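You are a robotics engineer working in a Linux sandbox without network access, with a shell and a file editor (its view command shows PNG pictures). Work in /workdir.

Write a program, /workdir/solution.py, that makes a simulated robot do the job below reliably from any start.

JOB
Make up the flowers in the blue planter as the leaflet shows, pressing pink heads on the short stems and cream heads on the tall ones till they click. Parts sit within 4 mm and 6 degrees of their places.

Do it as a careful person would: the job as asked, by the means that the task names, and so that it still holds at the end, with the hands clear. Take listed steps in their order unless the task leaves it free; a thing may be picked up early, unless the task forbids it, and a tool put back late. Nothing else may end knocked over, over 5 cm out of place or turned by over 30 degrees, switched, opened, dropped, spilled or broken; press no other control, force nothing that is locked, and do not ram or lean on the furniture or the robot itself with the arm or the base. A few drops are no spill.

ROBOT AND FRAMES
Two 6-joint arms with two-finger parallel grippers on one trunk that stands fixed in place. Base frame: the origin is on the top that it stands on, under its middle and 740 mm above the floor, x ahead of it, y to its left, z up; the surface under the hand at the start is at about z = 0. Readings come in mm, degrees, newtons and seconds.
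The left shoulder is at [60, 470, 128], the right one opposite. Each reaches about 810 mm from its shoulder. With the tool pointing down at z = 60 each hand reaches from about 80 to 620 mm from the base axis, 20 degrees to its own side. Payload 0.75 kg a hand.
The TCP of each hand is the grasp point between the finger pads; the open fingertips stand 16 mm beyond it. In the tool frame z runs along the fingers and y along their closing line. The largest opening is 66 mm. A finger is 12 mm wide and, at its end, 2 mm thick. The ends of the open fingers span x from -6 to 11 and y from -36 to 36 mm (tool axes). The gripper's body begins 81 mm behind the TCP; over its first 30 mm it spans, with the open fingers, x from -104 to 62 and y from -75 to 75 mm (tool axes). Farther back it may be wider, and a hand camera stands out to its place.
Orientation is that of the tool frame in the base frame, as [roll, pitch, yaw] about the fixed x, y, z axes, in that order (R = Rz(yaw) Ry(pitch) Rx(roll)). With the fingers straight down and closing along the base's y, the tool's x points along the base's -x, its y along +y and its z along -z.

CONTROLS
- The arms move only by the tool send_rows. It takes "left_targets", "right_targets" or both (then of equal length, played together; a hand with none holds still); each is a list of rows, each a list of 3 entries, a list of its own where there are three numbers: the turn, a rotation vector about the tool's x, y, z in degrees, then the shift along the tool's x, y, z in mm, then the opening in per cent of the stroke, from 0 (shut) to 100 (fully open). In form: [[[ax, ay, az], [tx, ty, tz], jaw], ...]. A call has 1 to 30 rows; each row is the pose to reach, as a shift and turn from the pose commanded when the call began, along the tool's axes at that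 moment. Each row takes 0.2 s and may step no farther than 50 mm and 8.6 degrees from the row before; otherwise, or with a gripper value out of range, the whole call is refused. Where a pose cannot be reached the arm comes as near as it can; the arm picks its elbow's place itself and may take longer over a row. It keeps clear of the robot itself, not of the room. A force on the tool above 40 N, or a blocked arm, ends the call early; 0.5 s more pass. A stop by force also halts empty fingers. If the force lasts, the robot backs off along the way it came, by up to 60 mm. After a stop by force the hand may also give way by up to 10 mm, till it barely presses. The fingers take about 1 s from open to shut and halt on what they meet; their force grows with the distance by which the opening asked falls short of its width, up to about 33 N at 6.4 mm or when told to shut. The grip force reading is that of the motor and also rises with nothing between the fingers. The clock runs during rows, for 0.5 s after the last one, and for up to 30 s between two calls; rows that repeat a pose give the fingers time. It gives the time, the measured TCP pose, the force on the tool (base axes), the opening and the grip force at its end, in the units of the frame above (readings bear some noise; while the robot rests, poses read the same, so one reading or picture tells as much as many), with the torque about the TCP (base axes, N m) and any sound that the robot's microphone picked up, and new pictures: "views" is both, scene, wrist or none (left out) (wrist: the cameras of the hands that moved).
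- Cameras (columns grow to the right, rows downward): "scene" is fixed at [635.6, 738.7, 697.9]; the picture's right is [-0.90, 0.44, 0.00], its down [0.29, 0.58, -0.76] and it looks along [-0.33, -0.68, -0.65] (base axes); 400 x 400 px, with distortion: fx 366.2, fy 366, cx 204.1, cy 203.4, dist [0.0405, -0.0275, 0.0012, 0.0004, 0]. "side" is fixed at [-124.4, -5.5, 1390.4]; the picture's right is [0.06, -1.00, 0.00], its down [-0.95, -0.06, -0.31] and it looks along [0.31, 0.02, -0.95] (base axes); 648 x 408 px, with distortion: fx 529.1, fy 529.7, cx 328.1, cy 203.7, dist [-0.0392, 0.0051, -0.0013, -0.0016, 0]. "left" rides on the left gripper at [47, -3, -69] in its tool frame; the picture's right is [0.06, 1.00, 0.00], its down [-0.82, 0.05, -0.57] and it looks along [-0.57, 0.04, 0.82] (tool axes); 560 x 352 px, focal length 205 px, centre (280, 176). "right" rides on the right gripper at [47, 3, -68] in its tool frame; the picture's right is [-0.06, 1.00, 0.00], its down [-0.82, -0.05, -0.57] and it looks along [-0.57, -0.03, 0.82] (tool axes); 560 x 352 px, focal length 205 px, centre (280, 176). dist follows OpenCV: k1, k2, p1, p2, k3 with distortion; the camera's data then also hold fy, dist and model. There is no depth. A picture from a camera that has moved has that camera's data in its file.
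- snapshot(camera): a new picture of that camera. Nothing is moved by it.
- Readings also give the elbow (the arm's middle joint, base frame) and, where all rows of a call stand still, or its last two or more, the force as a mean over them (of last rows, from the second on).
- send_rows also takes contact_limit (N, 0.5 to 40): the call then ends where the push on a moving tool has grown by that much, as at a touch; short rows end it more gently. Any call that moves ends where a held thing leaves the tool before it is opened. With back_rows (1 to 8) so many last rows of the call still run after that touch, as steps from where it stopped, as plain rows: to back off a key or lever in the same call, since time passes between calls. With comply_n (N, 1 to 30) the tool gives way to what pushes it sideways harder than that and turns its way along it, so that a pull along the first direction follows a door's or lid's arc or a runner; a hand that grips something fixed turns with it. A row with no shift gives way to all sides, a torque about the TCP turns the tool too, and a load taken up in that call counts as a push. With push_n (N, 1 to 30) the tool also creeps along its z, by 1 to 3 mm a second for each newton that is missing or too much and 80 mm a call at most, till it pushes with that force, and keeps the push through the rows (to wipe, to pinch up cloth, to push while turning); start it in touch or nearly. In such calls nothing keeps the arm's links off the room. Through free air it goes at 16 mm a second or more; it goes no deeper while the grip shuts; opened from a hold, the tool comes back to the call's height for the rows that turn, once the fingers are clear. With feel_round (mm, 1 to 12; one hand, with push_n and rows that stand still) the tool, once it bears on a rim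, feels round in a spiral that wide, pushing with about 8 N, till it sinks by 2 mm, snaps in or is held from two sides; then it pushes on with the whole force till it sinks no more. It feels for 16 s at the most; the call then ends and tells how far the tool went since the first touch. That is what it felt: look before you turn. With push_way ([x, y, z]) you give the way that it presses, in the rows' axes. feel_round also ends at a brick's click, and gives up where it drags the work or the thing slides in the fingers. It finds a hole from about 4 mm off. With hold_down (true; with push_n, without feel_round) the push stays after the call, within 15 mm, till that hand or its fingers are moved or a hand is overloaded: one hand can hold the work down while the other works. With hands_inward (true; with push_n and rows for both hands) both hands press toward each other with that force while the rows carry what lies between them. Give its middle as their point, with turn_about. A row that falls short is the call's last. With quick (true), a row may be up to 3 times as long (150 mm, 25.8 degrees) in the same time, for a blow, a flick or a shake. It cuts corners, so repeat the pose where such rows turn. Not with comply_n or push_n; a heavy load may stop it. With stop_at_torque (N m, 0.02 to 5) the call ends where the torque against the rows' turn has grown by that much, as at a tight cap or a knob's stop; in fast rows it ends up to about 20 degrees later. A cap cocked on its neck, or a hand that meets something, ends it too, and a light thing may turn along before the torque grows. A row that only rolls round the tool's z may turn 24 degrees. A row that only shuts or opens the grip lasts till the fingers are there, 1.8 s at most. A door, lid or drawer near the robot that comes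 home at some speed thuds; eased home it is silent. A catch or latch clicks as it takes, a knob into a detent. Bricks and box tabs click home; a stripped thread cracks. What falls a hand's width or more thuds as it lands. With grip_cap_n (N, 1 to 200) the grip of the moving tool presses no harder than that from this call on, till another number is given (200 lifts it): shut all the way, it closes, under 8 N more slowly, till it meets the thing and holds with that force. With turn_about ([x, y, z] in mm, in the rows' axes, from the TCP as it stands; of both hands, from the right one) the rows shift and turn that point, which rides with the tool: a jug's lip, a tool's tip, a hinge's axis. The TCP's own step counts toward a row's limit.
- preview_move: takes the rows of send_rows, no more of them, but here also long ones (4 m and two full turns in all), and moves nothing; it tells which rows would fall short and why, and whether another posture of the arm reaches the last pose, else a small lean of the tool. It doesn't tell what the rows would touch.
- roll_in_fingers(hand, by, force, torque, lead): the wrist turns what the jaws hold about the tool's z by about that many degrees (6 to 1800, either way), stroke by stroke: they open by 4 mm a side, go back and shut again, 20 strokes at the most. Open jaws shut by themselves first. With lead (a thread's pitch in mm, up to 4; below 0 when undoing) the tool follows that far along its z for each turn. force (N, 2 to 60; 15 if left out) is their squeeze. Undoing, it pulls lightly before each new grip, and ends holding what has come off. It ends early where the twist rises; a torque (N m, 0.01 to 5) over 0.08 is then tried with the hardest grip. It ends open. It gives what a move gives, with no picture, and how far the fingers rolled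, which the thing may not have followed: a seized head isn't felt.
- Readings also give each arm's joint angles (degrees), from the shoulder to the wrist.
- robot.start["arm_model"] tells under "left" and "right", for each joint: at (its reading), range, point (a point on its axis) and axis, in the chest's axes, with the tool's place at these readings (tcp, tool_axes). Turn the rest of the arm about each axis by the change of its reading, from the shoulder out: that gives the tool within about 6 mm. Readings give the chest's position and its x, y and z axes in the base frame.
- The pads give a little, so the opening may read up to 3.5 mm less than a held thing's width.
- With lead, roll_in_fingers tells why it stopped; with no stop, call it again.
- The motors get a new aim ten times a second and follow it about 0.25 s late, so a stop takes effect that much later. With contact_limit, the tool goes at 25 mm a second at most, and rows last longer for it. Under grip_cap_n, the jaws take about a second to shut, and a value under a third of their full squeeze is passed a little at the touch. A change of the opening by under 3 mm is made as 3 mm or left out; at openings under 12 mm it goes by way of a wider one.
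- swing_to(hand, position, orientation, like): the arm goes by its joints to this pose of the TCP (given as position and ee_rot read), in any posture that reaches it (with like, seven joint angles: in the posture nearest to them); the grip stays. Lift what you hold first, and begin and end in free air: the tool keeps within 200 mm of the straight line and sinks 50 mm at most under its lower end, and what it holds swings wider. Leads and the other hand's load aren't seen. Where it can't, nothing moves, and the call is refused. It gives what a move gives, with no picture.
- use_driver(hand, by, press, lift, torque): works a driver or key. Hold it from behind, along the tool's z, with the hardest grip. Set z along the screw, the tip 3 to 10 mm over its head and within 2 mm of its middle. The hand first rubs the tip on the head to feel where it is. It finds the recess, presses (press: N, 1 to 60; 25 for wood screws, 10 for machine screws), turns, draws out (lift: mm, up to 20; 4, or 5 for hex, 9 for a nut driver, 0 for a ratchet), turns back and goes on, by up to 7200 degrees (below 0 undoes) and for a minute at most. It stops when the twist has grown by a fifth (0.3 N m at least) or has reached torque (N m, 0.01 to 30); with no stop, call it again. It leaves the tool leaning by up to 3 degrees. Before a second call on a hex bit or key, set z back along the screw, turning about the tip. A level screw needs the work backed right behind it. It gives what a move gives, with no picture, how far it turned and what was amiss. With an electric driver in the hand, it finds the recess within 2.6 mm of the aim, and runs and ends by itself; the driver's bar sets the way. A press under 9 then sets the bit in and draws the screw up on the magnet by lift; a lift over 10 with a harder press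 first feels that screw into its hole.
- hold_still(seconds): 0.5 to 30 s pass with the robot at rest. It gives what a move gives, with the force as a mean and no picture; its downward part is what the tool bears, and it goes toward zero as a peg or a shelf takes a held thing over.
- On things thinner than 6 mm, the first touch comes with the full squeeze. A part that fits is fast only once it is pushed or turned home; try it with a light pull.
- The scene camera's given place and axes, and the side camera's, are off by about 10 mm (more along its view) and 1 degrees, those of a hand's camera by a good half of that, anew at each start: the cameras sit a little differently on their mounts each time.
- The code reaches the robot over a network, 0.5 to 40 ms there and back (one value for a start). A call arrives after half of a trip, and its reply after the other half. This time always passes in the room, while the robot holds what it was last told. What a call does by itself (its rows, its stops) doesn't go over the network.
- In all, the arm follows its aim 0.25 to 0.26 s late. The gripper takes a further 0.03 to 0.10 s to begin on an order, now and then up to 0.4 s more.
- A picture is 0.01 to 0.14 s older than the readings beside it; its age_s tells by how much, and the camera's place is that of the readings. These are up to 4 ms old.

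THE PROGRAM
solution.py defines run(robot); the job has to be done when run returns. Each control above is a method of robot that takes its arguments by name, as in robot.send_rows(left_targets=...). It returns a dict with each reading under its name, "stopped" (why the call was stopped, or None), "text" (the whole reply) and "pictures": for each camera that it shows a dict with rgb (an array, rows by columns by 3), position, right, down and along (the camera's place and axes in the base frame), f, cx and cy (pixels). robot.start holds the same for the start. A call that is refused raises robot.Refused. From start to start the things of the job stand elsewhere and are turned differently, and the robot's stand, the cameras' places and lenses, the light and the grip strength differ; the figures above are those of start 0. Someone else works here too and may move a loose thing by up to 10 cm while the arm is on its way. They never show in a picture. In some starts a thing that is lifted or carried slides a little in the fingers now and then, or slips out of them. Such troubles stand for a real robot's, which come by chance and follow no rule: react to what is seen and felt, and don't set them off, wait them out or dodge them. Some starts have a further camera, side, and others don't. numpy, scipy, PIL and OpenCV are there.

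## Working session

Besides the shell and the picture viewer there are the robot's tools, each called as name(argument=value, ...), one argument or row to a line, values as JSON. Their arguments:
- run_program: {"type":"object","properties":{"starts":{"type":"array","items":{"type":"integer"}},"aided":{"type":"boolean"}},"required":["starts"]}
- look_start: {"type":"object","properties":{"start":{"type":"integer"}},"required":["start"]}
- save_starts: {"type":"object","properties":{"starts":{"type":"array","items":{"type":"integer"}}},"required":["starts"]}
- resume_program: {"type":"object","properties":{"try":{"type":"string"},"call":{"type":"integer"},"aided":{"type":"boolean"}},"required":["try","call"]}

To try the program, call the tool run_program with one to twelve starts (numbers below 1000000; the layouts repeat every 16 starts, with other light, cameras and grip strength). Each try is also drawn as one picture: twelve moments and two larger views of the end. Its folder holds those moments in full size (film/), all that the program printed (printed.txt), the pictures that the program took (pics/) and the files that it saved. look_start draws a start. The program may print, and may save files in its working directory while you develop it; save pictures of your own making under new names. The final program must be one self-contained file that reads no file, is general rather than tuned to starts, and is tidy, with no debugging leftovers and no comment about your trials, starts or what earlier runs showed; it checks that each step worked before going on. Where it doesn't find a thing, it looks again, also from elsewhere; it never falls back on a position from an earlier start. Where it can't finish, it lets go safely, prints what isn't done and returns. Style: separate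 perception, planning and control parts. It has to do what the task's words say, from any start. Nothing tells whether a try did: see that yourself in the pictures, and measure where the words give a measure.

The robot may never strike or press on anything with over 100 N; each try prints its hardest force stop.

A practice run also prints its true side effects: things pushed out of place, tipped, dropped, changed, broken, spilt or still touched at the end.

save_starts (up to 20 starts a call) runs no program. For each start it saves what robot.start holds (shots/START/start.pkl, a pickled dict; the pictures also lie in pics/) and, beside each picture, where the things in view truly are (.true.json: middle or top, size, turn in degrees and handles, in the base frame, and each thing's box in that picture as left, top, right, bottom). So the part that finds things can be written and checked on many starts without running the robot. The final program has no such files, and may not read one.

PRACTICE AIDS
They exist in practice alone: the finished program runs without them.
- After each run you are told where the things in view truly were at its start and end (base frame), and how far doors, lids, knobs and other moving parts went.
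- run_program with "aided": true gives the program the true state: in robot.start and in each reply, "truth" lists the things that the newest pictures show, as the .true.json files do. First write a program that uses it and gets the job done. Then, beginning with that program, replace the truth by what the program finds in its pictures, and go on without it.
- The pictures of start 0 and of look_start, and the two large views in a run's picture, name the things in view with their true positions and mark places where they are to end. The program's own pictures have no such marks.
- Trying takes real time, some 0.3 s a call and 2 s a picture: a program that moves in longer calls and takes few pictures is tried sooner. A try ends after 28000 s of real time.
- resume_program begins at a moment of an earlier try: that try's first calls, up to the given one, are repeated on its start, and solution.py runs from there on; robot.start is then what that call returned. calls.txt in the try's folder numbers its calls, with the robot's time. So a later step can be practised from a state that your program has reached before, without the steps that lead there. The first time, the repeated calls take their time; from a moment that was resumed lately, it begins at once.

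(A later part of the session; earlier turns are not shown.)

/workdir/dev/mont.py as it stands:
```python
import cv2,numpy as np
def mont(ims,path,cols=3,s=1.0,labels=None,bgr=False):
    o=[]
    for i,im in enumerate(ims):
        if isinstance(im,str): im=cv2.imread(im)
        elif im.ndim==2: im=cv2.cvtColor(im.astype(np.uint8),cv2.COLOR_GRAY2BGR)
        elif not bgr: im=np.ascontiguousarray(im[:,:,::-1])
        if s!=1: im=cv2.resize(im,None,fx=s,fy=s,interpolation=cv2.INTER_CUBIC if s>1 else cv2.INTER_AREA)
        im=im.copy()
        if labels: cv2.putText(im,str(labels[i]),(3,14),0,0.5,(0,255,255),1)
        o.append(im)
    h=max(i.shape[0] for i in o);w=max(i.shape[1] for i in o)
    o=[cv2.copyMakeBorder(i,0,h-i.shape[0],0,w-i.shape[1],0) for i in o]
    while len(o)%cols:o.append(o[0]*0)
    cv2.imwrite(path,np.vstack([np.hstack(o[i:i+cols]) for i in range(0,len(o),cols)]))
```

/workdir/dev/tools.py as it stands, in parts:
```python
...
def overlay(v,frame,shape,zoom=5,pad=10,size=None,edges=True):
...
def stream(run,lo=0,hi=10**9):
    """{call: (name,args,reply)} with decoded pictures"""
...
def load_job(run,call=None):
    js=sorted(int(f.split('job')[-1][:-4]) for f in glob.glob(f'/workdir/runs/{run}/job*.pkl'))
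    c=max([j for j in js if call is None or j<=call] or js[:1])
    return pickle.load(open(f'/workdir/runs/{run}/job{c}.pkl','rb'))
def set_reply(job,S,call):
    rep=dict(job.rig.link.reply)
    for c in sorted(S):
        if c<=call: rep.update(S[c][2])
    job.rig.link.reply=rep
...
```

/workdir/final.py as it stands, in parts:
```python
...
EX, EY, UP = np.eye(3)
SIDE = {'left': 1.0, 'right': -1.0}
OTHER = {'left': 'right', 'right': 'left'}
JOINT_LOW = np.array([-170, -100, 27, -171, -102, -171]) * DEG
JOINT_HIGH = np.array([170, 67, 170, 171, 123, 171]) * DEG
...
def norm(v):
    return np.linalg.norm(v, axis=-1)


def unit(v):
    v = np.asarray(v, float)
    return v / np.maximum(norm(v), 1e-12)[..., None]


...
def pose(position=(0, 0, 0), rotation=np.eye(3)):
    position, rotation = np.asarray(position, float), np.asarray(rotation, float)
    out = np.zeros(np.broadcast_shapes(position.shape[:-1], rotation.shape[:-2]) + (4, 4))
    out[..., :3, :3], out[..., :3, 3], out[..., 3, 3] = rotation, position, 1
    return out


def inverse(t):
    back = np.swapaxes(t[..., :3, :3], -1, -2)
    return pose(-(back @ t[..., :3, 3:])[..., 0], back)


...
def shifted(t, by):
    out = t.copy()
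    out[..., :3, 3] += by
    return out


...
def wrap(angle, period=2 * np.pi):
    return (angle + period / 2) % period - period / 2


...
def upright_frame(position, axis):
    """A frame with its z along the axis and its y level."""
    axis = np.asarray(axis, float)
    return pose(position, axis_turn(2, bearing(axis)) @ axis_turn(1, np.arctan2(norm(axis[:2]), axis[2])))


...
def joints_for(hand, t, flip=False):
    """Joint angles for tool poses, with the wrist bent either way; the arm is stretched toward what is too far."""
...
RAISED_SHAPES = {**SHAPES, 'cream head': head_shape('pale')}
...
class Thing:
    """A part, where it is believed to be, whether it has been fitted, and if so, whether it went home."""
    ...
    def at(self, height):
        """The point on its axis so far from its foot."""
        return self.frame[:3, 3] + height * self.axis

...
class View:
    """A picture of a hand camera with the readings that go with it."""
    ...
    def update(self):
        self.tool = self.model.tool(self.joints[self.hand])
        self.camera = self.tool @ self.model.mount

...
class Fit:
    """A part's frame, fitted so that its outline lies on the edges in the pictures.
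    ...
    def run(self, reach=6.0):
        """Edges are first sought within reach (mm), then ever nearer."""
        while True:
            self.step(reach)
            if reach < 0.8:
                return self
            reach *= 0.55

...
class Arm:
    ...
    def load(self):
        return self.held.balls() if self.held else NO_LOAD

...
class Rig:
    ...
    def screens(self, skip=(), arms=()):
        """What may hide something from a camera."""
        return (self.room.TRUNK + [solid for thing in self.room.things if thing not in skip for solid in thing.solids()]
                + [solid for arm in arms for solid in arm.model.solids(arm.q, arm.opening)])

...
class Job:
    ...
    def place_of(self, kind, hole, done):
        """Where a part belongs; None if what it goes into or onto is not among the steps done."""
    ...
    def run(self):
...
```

```bash
cd /workdir && grep -h "shows" runs/04[0-9]*/out.txt | grep head | awk '{print $5}' | sort -n | awk '{a[NR]=$1} END{print NR; for(i=1;i<=40;i++) printf "%s ", a[i]; print ""; print a[int(NR/10)], a[int(NR/2)]}'; grep -n "shows" runs/049_start90009/out.txt | head -80; sed -n 1,60p dev/tools.py | cut -c1-220 | head -30
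```

```text
793
0 0 0.2 0.21 0.25 0.31 0.31 0.32 0.32 0.36 0.38 0.38 0.4 0.41 0.44 0.45 0.45 0.46 0.46 0.47 0.48 0.49 0.49 0.51 0.51 0.51 0.51 0.53 0.53 0.54 0.54 0.55 0.55 0.55 0.57 0.59 0.59 0.6 0.61 0.61 
0.71 0.87
140:184 shows block 0.88 158 [-2.1 -0.5 -3.3]
188:225 shows sprig 0.97 14 [ 0.35 -0.46 -0.  ]
238:270 shows sprig 0.97 12 [ 0.87 -0.46 -0.  ]
286:311 shows sprig 1 9 [ 0.5  -0.23 -0.  ]
385:397 shows sprig 0.92 12 [ 1.1 -1.  -0. ]
434:443 shows short stem 0.97 74 [-0.4 -0.7 -1.5]
489:494 shows short stem 0.92 68 [ 0.1  -0.51 -0.24]
547:551 shows short stem 0.89 127 [-0.19 -0.29 -0.77]
607:606 shows pink head 0.93 91 [ 0.6 -0.2 -2.5]
664:660 shows pink head 0.81 90 [ 0.5 -0.3 -2.6]
739:729 shows pink head 0.75 82 [-0.3 -0.4 -2. ]
792:776 shows tall stem 0.91 31 [ 0.06 -0.03  0.  ]
915:890 shows tall stem 0.95 113 [ 0.3 -1.2 -2.3]
965:932 shows tall stem 0.96 111 [-0.2 -0.1 -2.6]
1100:1055 shows tall stem 0.93 94 [ 0.5 -1.9  0. ]
1175:1124 shows cream head 0.51 97 [-0.7  1.8 -1.5]
1230:1174 shows cream head 0.77 94 [-1.8 -1.3 -1.3]
1295:1230 shows cream head 0.82 92 [-1.4  0.6 -2. ]
1380:1308 shows cream head 0.77 118 [ 0.14  0.08 -0.91]
1399:1319 shows block 0.95 44 [-0.5  1.4 -1.5]
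1400:1319 shows block 0.34 113 [-2.  -3.4 -3. ]
1401:1319 shows block 0.89 48 [-1.7 -0.  -0.6]
1402:1319 shows sprig 0.87 4 [-0.48 -0.14 -0.  ]
1403:1319 shows sprig 0.77 6 [ 0.24 -0.37 -0.  ]
1404:1319 shows sprig 0 0 [0. 0. 0.]
1405:1319 shows sprig 0.66 6 [-0.55 -0.13 -0.  ]
1406:1319 shows sprig 0.64 6 [ 0.7 -1.7 -0. ]
1407:1319 shows sprig 0 0 [0. 0. 0.]
1408:1319 shows sprig 0 0 [0. 0. 0.]
1409:1319 shows sprig 0.75 7 [ 0.3 -2.4 -0. ]
1410:1319 shows sprig 0.5 6 [-0.26  0.06 -0.  ]
1411:1319 shows sprig 0 0 [0. 0. 0.]
1412:1319 shows sprig 0.29 7 [-0.2 -1.9 -0. ]
1413:1319 shows sprig 1 3 [-1.1  0.3 -0. ]
1414:1319 shows short stem 0.88 15 [-0.18 -0.07  0.  ]
1415:1319 shows short stem 0.94 36 [ 0.53 -0.99 -0.  ]
1416:1319 shows short stem 0 0 [0. 0. 0.]
1417:1319 shows short stem 0.25 4 [ 0.78  0.18 -0.  ]
1418:1319 shows short stem 0.95 40 [ 0.6 -2.3 -0. ]
1419:1319 shows short stem 0.36 4 [-0.63  0.12 -0.  ]
1420:1319 shows short stem 0 0 [0. 0. 0.]
1421:1319 shows short stem 0.91 44 [ 0.1 -3.8 -0. ]
1422:1319 shows short stem 0.73 16 [-0.85  0.27 -0.  ]
1423:1319 shows pink head 0.89 66 [-1.4  0.9 -1.2]
1424:1319 shows pink head 0.89 39 [-1.1 -1.7 -4.3]
1425:1319 shows pink head 0.68 41 [-1.3 -0.1 -0.8]
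1426:1319 shows pink head 0.83 56 [-1.3  0.7 -1.4]
1427:1319 shows pink head 0.46 51 [-1.1 -1.4 -3.4]
1428:1319 shows pink head 0.84 55 [-1.6 -0.2 -0.7]
1429:1319 shows pink head 0.86 41 [-1.5  0.4 -1.4]
1430:1319 shows pink head 0.21 56 [-0.7 -0.5 -1.5]
1431:1319 shows pink head 0.91 65 [-1.8 -0.5 -0.9]
1432:1319 shows tall stem 0.96 73 [-0.07 -0.1   0.  ]
1433:1319 shows tall stem 0.66 24 [-0.11  0.15 -0.  ]
1434:1319 shows tall stem 0.91 18 [-0.55  0.14 -0.  ]
1435:1319 shows tall stem 0.82 48 [-0.16 -0.08  0.  ]
1436:1319 shows tall stem 0.72 32 [ 0.13 -0.3   0.  ]
1437:1319 shows tall stem 0.72 26 [-1.1  0.3 -0. ]
1438:1319 shows tall stem 0.74 26 [-1.2 -0.3 -0. ]
1439:1319 shows tall stem 0.92 37 [ 0.3 -2.3 -0. ]
1440:1319 shows tall stem 0.6 48 [-0.75  0.29 -0.01]
1441:1319 shows tall stem 0.54 17 [-1.6 -0.4 -0. ]
1442:1319 shows tall stem 0.9 40 [-0.2 -2.2 -0. ]
1443:1319 shows tall stem 1 65 [-1.   0.5 -0. ]
1444:1319 shows cream head 0.86 70 [ 0.8  2.5 -2.4]
1445:1319 shows cream head 0.75 37 [-1.   0.9 -2.4]
1446:1319 shows cream head 0.84 26 [-0.15 -0.22 -0.91]
1447:1319 shows cream head 0.93 60 [-0.3  1.3 -2.5]
1448:1319 shows cream head 0.85 41 [-1.   0.7 -3. ]
1449:1319 shows cream head 0.84 34 [-1.8  0.5 -0.2]
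1450:1319 shows cream head 0.9 34 [-1.4  0.4 -1.9]
1451:1319 shows cream head 0.53 45 [-0.  -2.  -1.4]
1452:1319 shows cream head 0.88 59 [-2.2  0.2 -1. ]
1453:1319 shows cream head 0.54 27 [-0.1  0.3 -1.3]
1454:1319 shows cream head 0.46 53 [-0.25 -0.86 -0.31]
1455:1319 shows cream head 0.31 71 [-0.5   0.75  0.36]
import sys,pickle,time,json,glob; sys.path.insert(0,'/workdir/src'); sys.path.insert(0,'/workdir/dev')
import importlib,os
for _m in sorted(os.listdir('/workdir/src')):
    if _m.endswith('.py'): exec(f'from {_m[:-3]} import *')
from mont import mont
np.set_printoptions(linewidth=200,suppress=True,precision=2)
def old_views(run,E=None,tag=''):
    L=pickle.load(open(f'/workdir/runs/{run}/log.pkl','rb')); E=E or {h:ArmModel(h,L[0]) for h in SIDE}; V=[]
    for l in L[1:]:
        for h,p in l.get('pictures',{}).items():
            if h in SIDE and l['tag'].startswith(tag):
                v=View(E,h,l); v.l=l; v.tag=l['tag']; V.append(v)
    return E,V
def open_mask0(v):
    dark=(cv2.blur(v.rgb.max(2),(3,3))<70).astype(np.uint8); dark[:120]=0
    dark=cv2.morphologyEx(dark,cv2.MORPH_OPEN,np.ones((5,5),np.uint8))
    return cv2.dilate(dark,np.ones((3,3),np.uint8))==0
def ortho(v,origin,ex,ey,w,h,res=0.25):
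    """picture resampled on a plane: origin at the centre, ex right, ey up"""
    a=(np.arange(int(w/res))+.5)*res-w/2;b=h/2-(np.arange(int(h/res))+.5)*res
    P=np.array(origin,float)+a[None,:,None]*np.array(ex,float)+b[:,None,None]*np.array(ey,float)
    uv,d=v.project(P); uv[d<1]=-9
    return cv2.remap(v.rgb,uv[...,0].astype(np.float32),uv[...,1].astype(np.float32),cv2.INTER_CUBIC)
def grid(im,w,h,res,step=10,x0=0,y0=0):
    im=im.copy();o=im.copy()
    for x in np.arange(np.ceil((x0-w/2)/step)*step,x0+w/2,step):
        c=int(round((x-x0+w/2)/res-.5));cv2.line(o,(c,0),(c,im.shape[0]),(255,255,255),1);cv2.putText(im,'%d'%x,(c+1,im.shape[0]-3),0,.35,(255,255,0),1)
    for y in np.arange(np.ceil((y0-h/2)/step)*step,y0+h/2,step):
        c=int(round((h/2-(y-y0))/res-.5));cv2.line(o,(0,c),(im.shape[1],c),(255,255,255),1);cv2.putText(im,'%d'%y,(1,c-2),0,.35,(255,255,0),1)
    return cv2.addWeighted(im,.7,o,.3,0)
```

```bash
cd /workdir && ls runs/048_start90009/pics | grep png | sort -n | awk -F_ '$1>1150 && $1<1500' | tr '\n' ' '; cat runs/048_start90009/pics/979_right.json; echo; grep -n "class View" -A48 src/c_calib.py src/a_geom.py | cut -d- -f3- | head -70; cat dev/rp.py
```

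```text
1156_right.png 1162_right.png 1165_right.png 1167_right.png 1170_right.png 1190_left.png 1192_left.png 1194_left.png 1196_left.png 1199_right.png 1201_right.png 1207_left.png 1210_left.png 1212_left.png 1221_right.png 1224_right.png 1227_right.png 1230_right.png 1232_right.png 1236_right.png 1246_right.png 1249_right.png 1251_right.png 1254_right.png 1258_right.png 1289_right.png 1295_right.png 1297_right.png 1300_right.png 1303_right.png 1312_right.png 1315_right.png 1319_right.png 1321_right.png 1324_right.png 1327_right.png 1348_left.png 1350_left.png 1352_left.png 1355_left.png 1358_right.png 1360_right.png 1365_left.png 1368_left.png 1370_left.png 1378_right.png 1381_right.png 1383_right.png 1386_right.png 1389_right.png 1391_right.png 1398_right.png 1426_right.png 1434_right.png 1436_right.png 1439_right.png 1442_right.png 1449_right.png 1475_right.png 1482_right.png 1485_right.png 1487_right.png 1490_right.png 1493_right.png 1496_right.png {"position": [395.0, 55.2, 217.6], "right": [-0.9745, -0.2131, 0.0708], "down": [0.1114, -0.1847, 0.9765], "along": [-0.195, 0.9594, 0.2036], "f": 204.7, "cx": 280.0, "cy": 176.0, "age_s": 0.109}
src/c_calib.py:7:class View:
    """A picture of a hand camera with the readings that go with it."""

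    def __init__(self, models, hand, reply):
        picture = reply['pictures'][hand]
        self.models, self.model, self.hand = models, models[hand], hand
        self.openings = {name: reply[name + '_width'] for name in SIDE}
        self.joints = {name: read_joints(reply, name) for name in SIDE}
        self.rgb = np.ascontiguousarray(picture['rgb'])
        self.focal = float(picture['f'])
        self.centre = np.array([picture['cx'], picture['cy']], float) - 0.5
        self.height, self.width = self.rgb.shape[:2]
        self.cache = {}
        self.update()

    def update(self):
        self.tool = self.model.tool(self.joints[self.hand])
        self.camera = self.tool @ self.model.mount

    @property
    def eye(self):
        return self.camera[:3, 3]

    def project(self, points):
        """Pixels and depths of points in the base frame."""
        local = (np.asarray(points, float) - self.eye) @ self.camera[:3, :3]
        depth = local[..., 2]
        return self.centre + self.focal * local[..., :2] / np.maximum(depth, 1e-3)[..., None], depth

    def local_rays(self, pixels):
        flat = (np.asarray(pixels, float) - self.centre) / self.focal
        return np.concatenate([flat, np.ones_like(flat[..., :1])], -1)

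    def rays(self, pixels):
        return unit(self.local_rays(pixels) @ self.camera[:3, :3].T)


def meet(eyes, rays):
    """The point nearest to several rays."""
    across = np.eye(3) - rays[..., :, None] * rays[..., None, :]
    return np.linalg.solve(across.sum(-3) + 1e-9 * np.eye(3), (across @ eyes[..., None]).sum(-3))[..., 0]


def features(view):
    if 'features' not in view.cache:
        grey = cv2.cvtColor(view.rgb, cv2.COLOR_RGB2GRAY)
        sift = cv2.SIFT_create(nfeatures=900, contrastThreshold=0.012, enable_precise_upscale=True)
        points, words = sift.detectAndCompute(grey, None)
        if words is None:
"""rp.py RUN lo hi [cols] : raw pictures of a run"""
import sys,glob,cv2,numpy as np
run,lo,hi=sys.argv[1],int(sys.argv[2]),int(sys.argv[3]); cols=int(sys.argv[4]) if len(sys.argv)>4 else 4
P=sorted((int(p.split('/')[-1].split('_')[0]),p) for p in glob.glob(f'/workdir/runs/{run}/pics/*.png'))
ims=[]
for n,p in P:
    if lo<=n<=hi:
        im=cv2.imread(p); im=np.clip(im*(120/im.mean()),0,255).astype(np.uint8)[40:300,110:450].copy(); cv2.putText(im,p.split('/')[-1][:-4],(3,16),0,.6,(0,255,255),2); ims.append(im)
ims=ims[:20]
while len(ims)%cols: ims.append(ims[0]*0)
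cv2.imwrite('/workdir/v/a.png',np.vstack([np.hstack(ims[i:i+cols]) for i in range(0,len(ims),cols)]))
```

```bash
cd /workdir && sed -n '/^class ArmModel/,$p' src/a_geom.py | head -130; grep -n "def solve\|def postures_for\|def inverse_kin\|^def " src/a_geom.py
```

```text
class ArmModel:
    """An arm as it truly is: it differs from its readings by joint zeros, its camera's seat and its footing."""

    SPREAD = np.r_[np.array([1.2, 0.4, 0.5, 3.2, 1.8, 3.0]) * DEG,
                   [5.0] * 3, [0.7 * DEG] * 3, [2.0] * 3, [0.3 * DEG] * 2]

    def __init__(self, hand, start):
        picture = start['pictures'][hand]
        camera = pose(picture['position'], np.array([picture['right'], picture['down'], picture['along']]).T)
        self.hand, self.given_mount = hand, inverse(read_pose(start, hand)) @ camera
        self.table_colour = np.ones(3)
        self.set_errors(0 * self.SPREAD)

    def set_errors(self, errors):
        self.zeros, lean = errors[:6], turn(np.r_[errors[15:], 0])
        self.footing = pose(errors[12:15] + shoulder(self.hand) - lean @ shoulder(self.hand), lean)
        self.mount = pose(self.given_mount[:3, 3] + errors[6:9], turn(errors[9:12]) @ self.given_mount[:3, :3])

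    def tool(self, q):
        return self.footing @ forward(self.hand, q + self.zeros)

    def joints(self, t, flip):
        """The readings at which the tool has these poses; NaN where out of reach."""
        q = wrap(joints_for(self.hand, inverse(self.footing) @ t, flip) - self.zeros)
        return np.where(np.all((q > JOINT_LOW) & (q < JOINT_HIGH), -1)[..., None], q, np.nan)

    def balls(self, q, opening, load=NO_LOAD):
        """Centres and radii of balls that cover the arm: fingers first, the load (tool frame) last."""
        upper, fore, _, tool = arm_frames(self.hand, q + self.zeros)
        groups = ((tool, finger_balls(opening)), (tool, PALM), (fore, FOREARM), (upper, UPPER_ARM), (tool, load))
        return (np.concatenate([carry(self.footing @ frame, balls[:, :3]) for frame, balls in groups], -2),
                np.concatenate([balls[:, 3] for _, balls in groups]))

    def solids(self, q, opening, load=NO_LOAD):
        centres, radii = self.balls(q, opening, load)
        cuts = [FINGER_BALLS, HAND_BALLS, HAND_BALLS + len(FOREARM), ARM_BALLS]
        return [Balls(*group) for group in zip(np.split(centres, cuts), np.split(radii, cuts)) if len(group[1])]
31:def norm(v):
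35:def unit(v):
40:def axis_turn(axis, angle):
52:def turn(rotvec):
56:def turn_vector(matrix):
60:def turn_between(a, b):
68:def pose(position=(0, 0, 0), rotation=np.eye(3)):
75:def inverse(t):
80:def carry(t, points):
88:def shifted(t, by):
94:def pose_gap(a, b):
98:def pose_line(a, b, step, turn_step=6 * DEG):
107:def heading(angle):
112:def bearing(v):
116:def wrap(angle, period=2 * np.pi):
120:def tool_axes(azimuth, tilt, roll=0.0):
125:def upright_frame(position, axis):
131:def lattice(low, high, step):
135:def sphere_directions(count):
164:def clearance(solids, points, horizon):
177:def in_sight(eye, points, screens, margin=0.5):
185:def shoulder(hand):
189:def arm_frames(hand, q):
202:def forward(hand, q):
206:def joints_for(hand, t, flip=False):
222:def read_pose(reply, hand):
226:def read_joints(reply, hand):
246:def finger_balls(opening):
```

```bash
cd /workdir && python dev/rp.py 048_start90009 1312 1398 5
```

```text
(no output)
```

View /workdir/v/a.png

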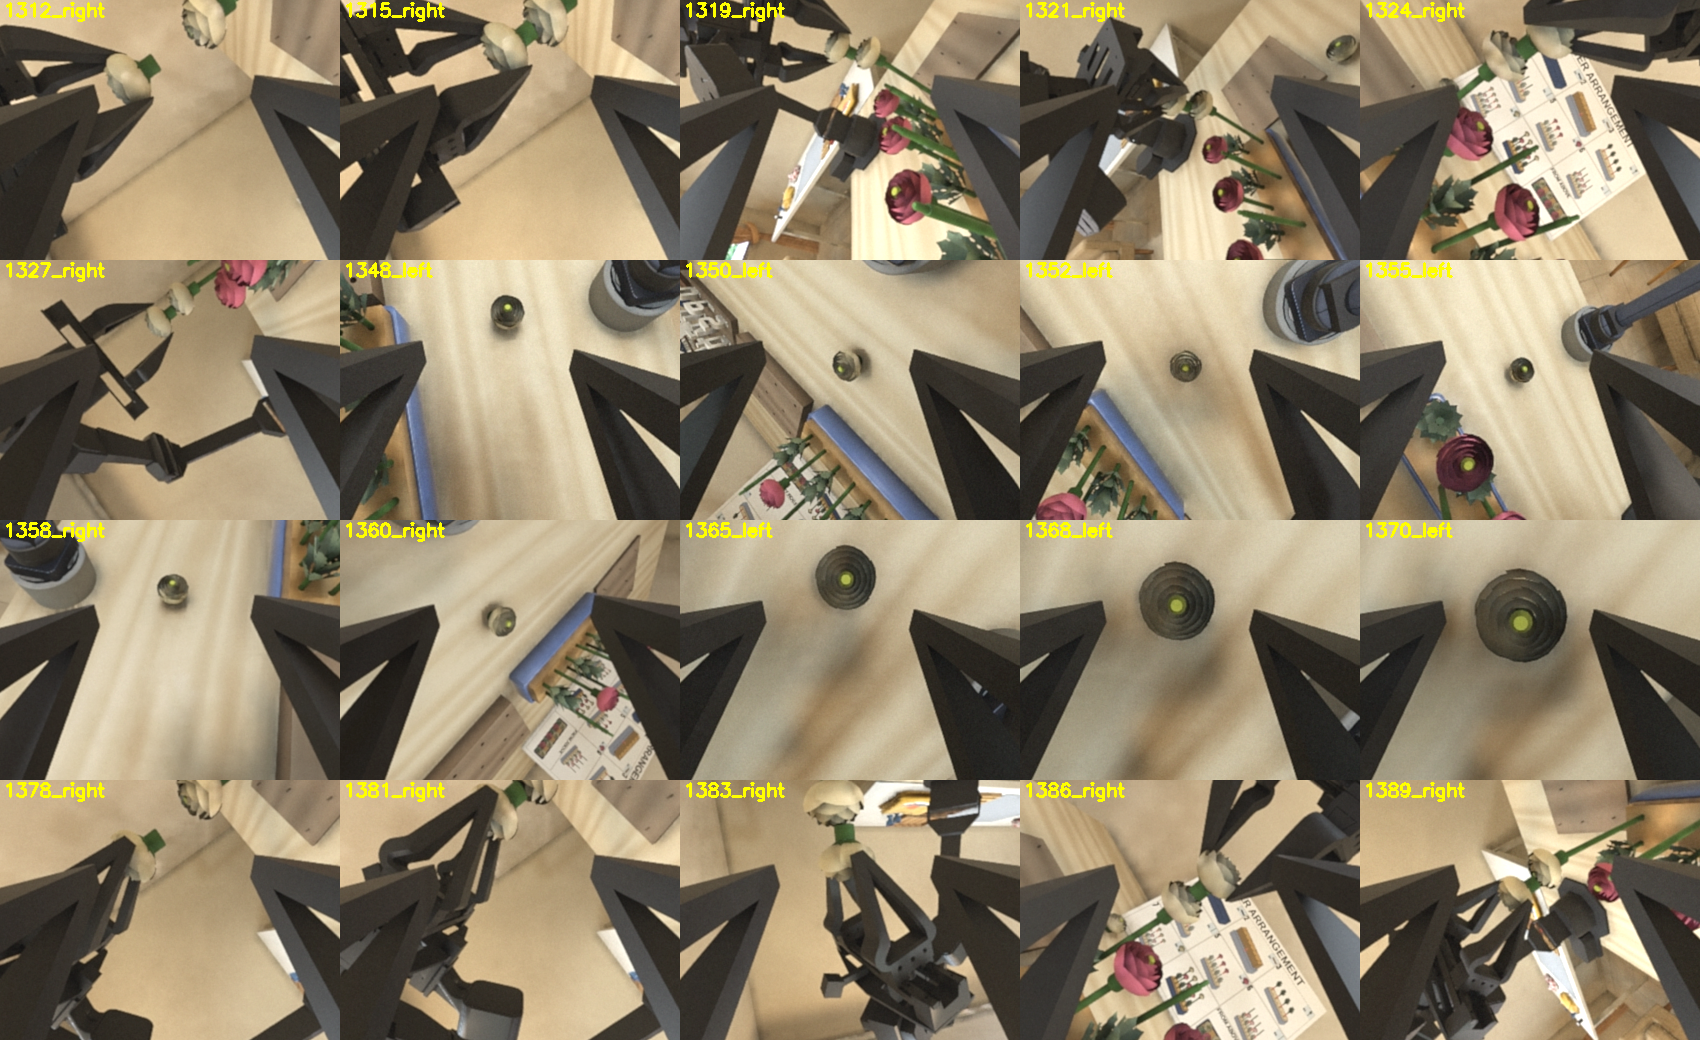

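```bash
cd /workdir && python dev/rp.py 048_start90009 1120 1201 5
```

```text
(no output)
```

View /workdir/v/a.png

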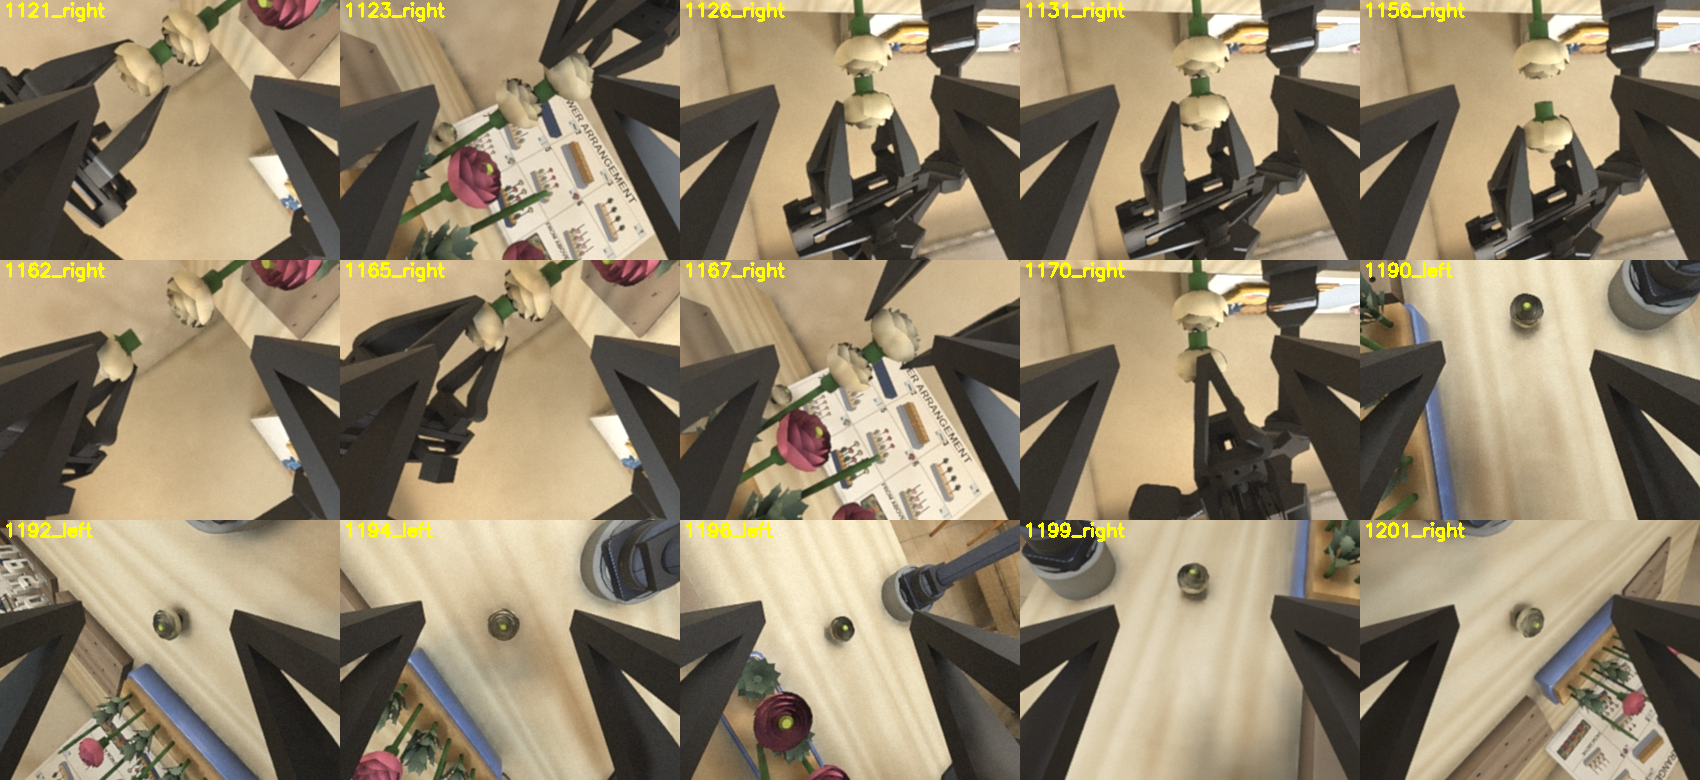

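```bash
cd /workdir && ls runs/048_start90009/pics | grep png | sort -n | awk -F_ '$1>900 && $1<1121' | tr '\n' ' '; python dev/rp.py 048_start90009 985 1060 5
```

```text
902_right.png 904_right.png 913_left.png 918_left.png 939_left.png 943_left.png 946_left.png 948_left.png 960_right.png 963_right.png 966_right.png 974_right.png 977_right.png 979_right.png 988_right.png 1012_right.png 1014_right.png 1019_left.png 1021_left.png 1023_left.png 1025_left.png 1028_right.png 1030_right.png 1033_left.png 1036_left.png 1038_left.png 1047_right.png 1049_right.png 1054_right.png 1056_right.png 1058_right.png 1060_right.png 1064_right.png 1066_right.png 1070_right.png 1073_right.png 1075_right.png 1079_right.png 1086_right.png 1112_right.png 1118_right.png 
```

View /workdir/v/a.png

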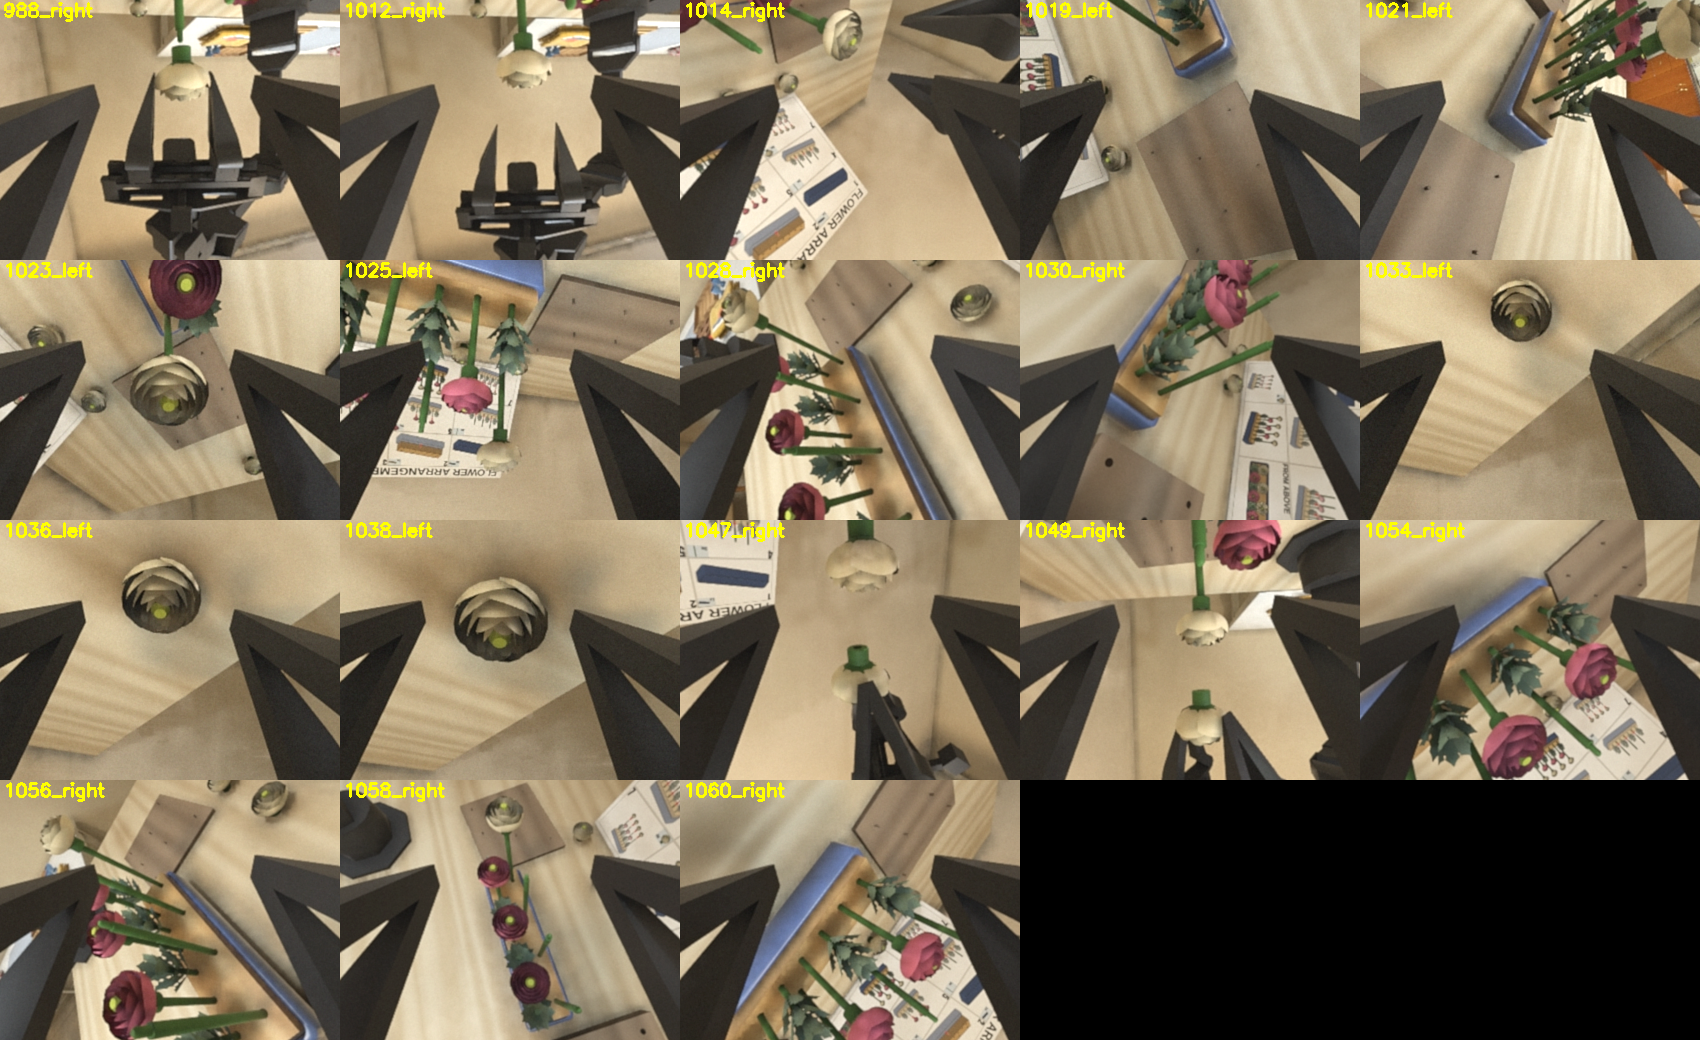

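```bash
cd /workdir/dev && cat > t75.py <<'EOF'
"""replay the check views of the unaided failure with the logged rerun's calibration"""
from tools import *
job=load_job('049_start90009',1130); rig=job.rig; M=rig.link.models
print([ (k) for k,v in job.done.items() if v][-3:])
head=job.done[('cream head',7)]; print('believed in 049',head.at(0))
def view_of(n,hand,run='048_start90009'):
    J=json.load(open(f'/workdir/runs/{run}/pics/{n}_{hand}.json')); rgb=cv2.imread(f'/workdir/runs/{run}/pics/{n}_{hand}.png')[...,::-1]
    R=np.array([J['right'],J['down'],J['along']]).T; u,_,vt=np.linalg.svd(R)
    tool=pose(J['position'],u@vt)@inverse(M[hand].given_mount)
    qs=[wrap(joints_for(hand,tool,f)) for f in (False,True)]
    q=next(q for q in qs if np.all((q>JOINT_LOW)&(q<JOINT_HIGH)))
    v=View.__new__(View); v.models,v.model,v.hand=M,M[hand],hand; v.openings={h:66. for h in SIDE}; v.joints={h:q for h in SIDE}
    v.rgb=np.ascontiguousarray(rgb); v.focal=J['f']; v.centre=np.array([J['cx'],J['cy']])-.5; v.height,v.width=rgb.shape[:2]; v.cache={}; v.update(); return v
if __name__=='__main__':
  ims=[]
  for n,h in ((1012,'right'),(1014,'right'),(1047,'right'),(1049,'right')):
    v=view_of(n,h); across=upright_frame(head.middle,head.middle-v.eye)[:3,:2]
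    print(n,'range',norm(head.middle-v.eye).round())
    best=None
    for a in range(-9,10,3):
        row=[]
        for b in range(-9,10,3):
            f=Fit(RAISED_SHAPES['cream head'],shifted(head.frame,across@[a,b]),[v],[2.5,2.5,2.5,1,1,1]).run(5); row.append(f'{f.agreement:.2f}')
            if best is None or f.agreement>best.agreement: best=f
        print(' '.join(row))
    print('best shift',(best.frame-head.frame)[:3,3], across.T@(best.frame-head.frame)[:3,3])
    ims+= [overlay(v,head.frame,RAISED_SHAPES['cream head'],size=300,pad=15),overlay(v,best.frame,RAISED_SHAPES['cream head'],size=300,pad=15)]
  ims=[cv2.copyMakeBorder(i,0,310-i.shape[0],0,310-i.shape[1],0) for i in ims]
  cv2.imwrite('/workdir/v/a.png',np.vstack([np.hstack(ims[:4]),np.hstack(ims[4:])])[...,::-1])
EOF
python t75.py
```

```text
[('tall stem', 9), ('tall stem', 10), ('cream head', 7)]
believed in 049 [355.24 217.34 179.27]
1012 range 165.0
0.09 0.07 0.05 0.08 0.09 0.03 0.10
0.08 0.04 0.07 0.08 0.07 0.13 0.19
0.09 0.08 0.07 0.18 0.32 0.39 0.72
0.12 0.14 0.18 0.27 0.36 0.62 0.73
0.16 0.18 0.17 0.25 0.34 0.46 0.64
0.20 0.21 0.18 0.23 0.30 0.41 0.60
0.17 0.17 0.19 0.25 0.44 0.50 0.45
best shift [-10.06  -2.52  -0.95] [ 0.94 10.37]
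1014 range 210.0
0.12 0.15 0.20 0.24 0.31 0.26 0.32
0.14 0.20 0.23 0.25 0.25 0.25 0.31
0.23 0.22 0.21 0.28 0.25 0.30 0.34
0.21 0.21 0.22 0.26 0.30 0.45 0.93
0.23 0.18 0.26 0.27 0.37 0.73 0.92
0.21 0.23 0.25 0.29 0.31 0.38 0.73
0.22 0.25 0.29 0.26 0.24 0.29 0.34
best shift [-10.     4.24  -1.49] [ 2.05 10.76]
1047 range 139.0
0.06 0.09 0.08 0.07 0.09 0.11 0.10
0.07 0.09 0.08 0.08 0.08 0.10 0.12
0.07 0.09 0.07 0.06 0.12 0.15 0.38
0.06 0.06 0.15 0.17 0.10 0.44 0.64
0.13 0.13 0.16 0.21 0.21 0.63 0.78
0.15 0.15 0.14 0.15 0.18 0.34 0.61
0.19 0.18 0.18 0.18 0.20 0.28 0.24
best shift [-8.66  8.14 -3.18] [ 3.24 11.86]
1049 range 168.0
0.09 0.07 0.10 0.11 0.10 0.10 0.08
0.09 0.09 0.10 0.10 0.12 0.15 0.13
0.12 0.14 0.09 0.20 0.22 0.38 0.74
0.13 0.22 0.24 0.26 0.29 0.59 0.71
0.15 0.18 0.22 0.25 0.28 0.46 0.74
0.16 0.19 0.21 0.21 0.21 0.25 0.39
0.22 0.13 0.18 0.24 0.29 0.33 0.38
best shift [-11.62   0.36  -1.44] [ 1.42 11.63]
```

View /workdir/v/a.png

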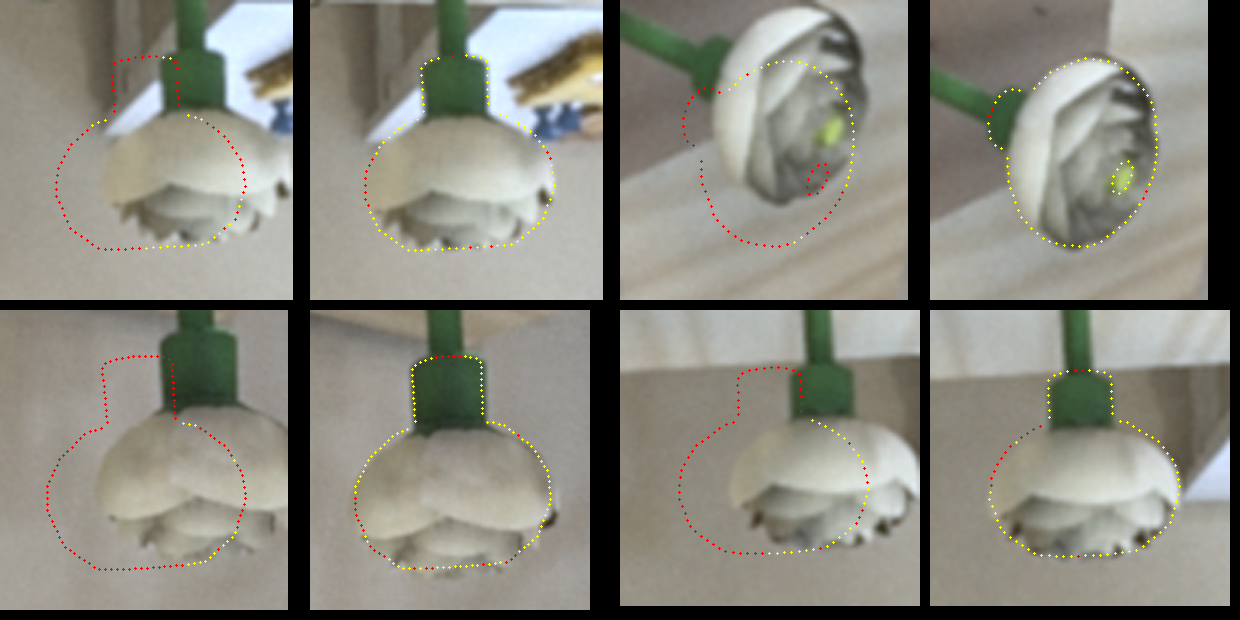

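```bash
cd /workdir/dev && cat > t76.py <<'EOF'
"""head seen on a stem: bare stems (first gauge views) against fitted heads (check views)"""
from tools import *
from multiprocessing import Pool
def scores(view,part,screens):
    across=unit(np.cross(UP,view.eye-part.middle)); out=[]
    for a in (0,7,-7):
        f=Fit(RAISED_SHAPES[part.kind],shifted(part.frame,a*across),[view],[2.5,2.5,2.5,1,1,1],screens=screens).run(5)
        col=lambda c:f.hits[np.isin(f.colours,c)].mean() if np.isin(f.colours,c).any() else np.nan
        out.append((f.agreement,f.evenness,len(f.hits),col(['green']),col(['pink','pale'])))
    return out
def one(run):
    L=open(f'/workdir/runs/{run}/out.txt').read().split('\n'); res=[]
    steps=[(int(l.split()[0]),l) for l in L if ' STEP ' in l]
    try: S=stream(run)
    except Exception: return []
    for (c0,l),(c1,_) in zip(steps,steps[1:]):
        if 'head' not in l: continue
        w=l.split(); kind,hole=' '.join(w[2:4]),int(w[4])
        try: job=load_job(run,c0); rig=job.rig; place=job.place_of(kind,hole,job.done); after=load_job(run,c1)
        except Exception as e: continue
        if not place: continue
        fresh=False
        for m in L:
            w=m.split()
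            if len(w)<2 or not w[0].isdigit() or not c0<=int(w[0])<=c1: continue
            c=int(w[0])
            if w[1]=='HOLD': fresh=True
            if w[1]=='gauge' and fresh or w[1]=='shows' and w[2]==kind.split()[0] and c>c0:
                hands=list(S[c][2]['pictures'])
                if len(hands)!=1: continue
                if w[1]=='gauge':
                    fresh=False; set_reply(job,S,c); v=View(rig.link.models,hands[0],rig.link.reply)
                    res.append((run,c,kind,0,scores(v,Thing(kind,place.frame),rig.screens([place.base],[rig.arms[OTHER[hands[0]]]]))))
                elif after.done.get((kind,hole)):
                    p=after.done[(kind,hole)]; set_reply(after,S,c); v=View(after.rig.link.models,hands[0],after.rig.link.reply)
                    res.append((run,c,kind,1,scores(v,p,after.rig.screens([p],[after.rig.arms[OTHER[hands[0]]]]))))
    return res
runs=[f.split("/")[-2] for f in sorted(glob.glob("/workdir/runs/04[0-9]*/out.txt")+glob.glob("/workdir/runs/03[1-4]*/out.txt"))]
with Pool(2) as p: R=sum(p.map(one,runs),[])
pickle.dump(R,open('/tmp/t76.pkl','wb'))
for kind in ('pink head','cream head'):
  for pos in (0,1):
    A=np.array([r[4] for r in R if r[2]==kind and r[3]==pos]); print(kind,'fitted' if pos else 'bare',len(A))
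    for name,x in (('agree0',A[:,0,0]),('agree max',A[:,:,0].max(1)),('even max',A[:,:,1].max(1))):
        print('  ',name,np.sort(x)[:10] if pos else np.sort(x)[-10:],'median',np.median(x).round(2))
EOF
time python t76.py
```

```text
pink head bare 173
   agree0 [0.11 0.11 0.12 0.13 0.15 0.16 0.25 0.49 0.51 0.59] median 0.02
   agree max [0.14 0.15 0.15 0.16 0.17 0.25 0.28 0.49 0.51 0.59] median 0.07
   even max [0.2  0.21 0.21 0.21 0.26 0.28 0.33 0.48 0.51 0.61] median 0.15
pink head fitted 82
   agree0 [0.74 0.74 0.75 0.76 0.76 0.76 0.77 0.78 0.78 0.79] median 0.87
   agree max [0.74 0.74 0.75 0.76 0.76 0.76 0.77 0.78 0.78 0.79] median 0.87
   even max [0.77 0.77 0.77 0.78 0.78 0.78 0.79 0.79 0.79 0.8 ] median 0.86
cream head bare 163
   agree0 [0.49 0.5  0.51 0.51 0.51 0.52 0.52 0.55 0.56 0.56] median 0.3
   agree max [0.55 0.56 0.56 0.57 0.57 0.57 0.57 0.57 0.58 0.59] median 0.36
   even max [0.47 0.47 0.47 0.47 0.48 0.5  0.5  0.5  0.51 0.55] median 0.32
cream head fitted 110
   agree0 [0.38 0.43 0.51 0.55 0.55 0.58 0.64 0.67 0.67 0.69] median 0.83
   agree max [0.58 0.64 0.67 0.67 0.71 0.73 0.74 0.74 0.75 0.76] median 0.84
   even max [0.67 0.68 0.72 0.73 0.75 0.77 0.77 0.77 0.78 0.78] median 0.85
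real	1m0.876s
user	1m46.480s
sys	0m3.411s
```

```bash
cd /workdir/dev && cat > t77.py <<'EOF'
import pickle,numpy as np
np.set_printoptions(precision=2,suppress=True,linewidth=200)
R=pickle.load(open('/tmp/t76.pkl','rb'))
for kind in ('pink head','cream head'):
  for pos in (0,1):
    rr=[r for r in R if r[2]==kind and r[3]==pos]; A=np.array([r[4] for r in rr]); print(kind,'fitted' if pos else 'bare',len(A))
    x=np.fmin(A[...,3],A[...,4]).max(1); o=np.argsort(x); print('  min(green,bowl)',x[o][:10] if pos else x[o][-10:])
    e=A[:,:,1].max(1); o=np.argsort(e)
    for i in (o[:4] if pos else o[-4:]): print('    ',rr[i][0],rr[i][1],A[i,A[i,:,1].argmax()])
EOF
python t77.py
```

```text
pink head bare 173
  min(green,bowl) [0.08 0.09 0.09 0.1  0.16 0.17 0.28 0.46 0.49 0.57]
     040_start5009 868 [  0.25   0.33 110.     0.49   0.17]
     040_start5009 804 [  0.49   0.48 109.     0.46   0.49]
     040_start5009 796 [  0.51   0.51 108.     0.49   0.52]
     040_start5009 845 [ 0.59  0.61 88.    0.64  0.57]
pink head fitted 82
  min(green,bowl) [0.64 0.68 0.69 0.71 0.72 0.73 0.73 0.74 0.75 0.75]
     031_start20 652 [ 0.76  0.77 92.    0.78  0.75]
     044_start80004 631 [  0.74   0.77 112.     0.82   0.71]
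     040_start5020 1632 [ 0.8   0.77 64.    0.73  0.82]
     041_start5012 757 [ 0.76  0.78 72.    0.8   0.75]
cream head bare 163
  min(green,bowl) [0.36 0.38 0.38 0.39 0.4  0.4  0.4  0.43 0.48 0.49]
     034_start32 1226 [  0.57   0.5  116.     0.36   0.63]
     032_start17 879 [  0.44   0.5  117.     0.62   0.38]
     032_start28 990 [  0.47   0.51 115.     0.58   0.43]
     041_start5020 1136 [  0.52   0.55 114.     0.61   0.49]
cream head fitted 110
  min(green,bowl) [0.49 0.57 0.58 0.6  0.64 0.67 0.69 0.69 0.7  0.72]
     031_start31 984 [  0.58   0.67 124.     0.86   0.49]
     049_start90009 1124 [ 0.74  0.68 97.    0.58  0.78]
     041_start5023 1189 [  0.64   0.72 119.     0.88   0.57]
     032_start26 841 [  0.67   0.73 118.     0.85   0.61]
```

```bash
cd /workdir && awk '$1>=740 && $1<=880' runs/040_start5009/out.txt | grep -v "press \|goal\|move \|  off\|viewpoint" | cut -c1-150 | head -50; python dev/rp.py 040_start5009 770 870 5
```

```text
740       creep [-0.3  0.2 -7.9] [-0.9  1.2  1.5]
741       creep [-0.  -0.5 -3.7] [0.4 1.9 1.3]
742       creep [ 0.5   0.2  -0.07] [-1.3  0.5  0.2]
742       creep [ 0.5  0.2 -7.6] [-1.3  0.5  0.2]
743       creep [ 0.6  1.1 -7.9] [-1.1 -0.5  0.6]
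744       creep [ 0.5  0.5 -7.4] [ 0.2 -0.5  0.8]
745       creep [ 0.6 -0.6 -5.3] [-0.3 -1.   2.4]
746       creep [ 0.7 -0.2 -3.9] [-0.5 -0.5  1.6]
747       creep [-0.2  0.6 -3. ] [-2.5  0.4  2.1]
748       creep [-0.6  0.7 -1.3] [-2.   0.2  1.5]
749       creep [-0.7 -0.1  1.2] [ 0.1 -0.3  1.5]
749       creep [  0.    0.  -18.8] [ 0.1 -0.3  1.5]
750       creep [  0.6   0.2 -14. ] [ 0.8 -0.9  1.8]
751       creep [ 0.5 -0.1 -9. ] [-0.3 -1.7  1.5]
752       creep [ 0.4 -0.2 -5.2] [ 0.6 -1.1  2.6]
753       creep [ 0.4 -0.1 -1.3] [-0.2 -1.2  1.3]
754       creep [0.28 0.59 0.48] [-1.7  0.3  1.9]
754 depth 25.48
757 shows short stem 0.9 87 [-0.79  0.71 -0.77]
757 STEP pink head 3 t=1272 cpu=90 mb=441
757 PICK pink head [337. 116.  20.] left 0.3 0.5  
761 confirm pink head 0.08 103 [-1.3 -0.6  0.1] [ 0.14 -0.25  0.  ]
761 SETBACK the pink head is not where it was
779 box block [8 [0]] 0.56 [227.5 121.8  32.3]
779 found [[planter [227. 122.  23.] [0. 0. 1.]] [cream head [379. 299.  31.] [0. 0. 1.]] [cream head [337. 225.  20.] [0. 0. 1.]] [pink head [324. 11
779 PICK pink head [324. 114.  17.] left 1.3 2.8  
781 confirm pink head 0.94 105 [1.2 1.1 1.2] [-0.59 -0.59  0.  ]
784 confirm pink head 0.88 135 [-0.36 -0.09 -0.52] [-0.3  3.2  0. ]
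786 confirm pink head 0.96 155 [ 1.  -0.4 -1.3] [ 0.1  1.2 -0. ]
786       creep [-0.5 -0.  -9.3] [0.1 0.6 2.5]
787       creep [-0.7  0.3 -6.7] [ 0.  -0.7  1.4]
788       creep [-0.7  0.3 -3.8] [ 0.7 -0.8  1.8]
789       creep [-0.9 -0.  -1.4] [-0.3 -0.6  1.7]
790       creep [-0.7 -0.4  1. ] [ 0.5 -1.7  1.6]
791 closed 41.3 32.8 [-15.   -0.1  21.3] [ 0.72  0.   -0.69]
792 HOLD pink head left 1.6  
796 gauge [0.97 98 0.99] None
799 gauge [0.83 67 0.37] [0.73 63 0.95]
800 SETBACK the pink head has slipped in the fingers
800 HOLD pink head left 3.3  
804 gauge [0.77 96 0.99] None
807 gauge [0.74 128 0.51] None
808 SETBACK the short stem is not where it was
822 box block [8 [0]] 0.43 [228.7 122.1  31.4]
822 found [[planter [229. 122.  23.] [0. 0. 1.]]]
827 shows block 0.98 64 [-2.5  0.5  0.5]
827 shows block 0.86 81 [-3.   0.4 -2.4]
827 shows sprig 0 0 [0. 0. 0.]
827 shows sprig 1 8 [-2.2  1.5 -0. ]
827 shows sprig 0 0 [0. 0. 0.]
```

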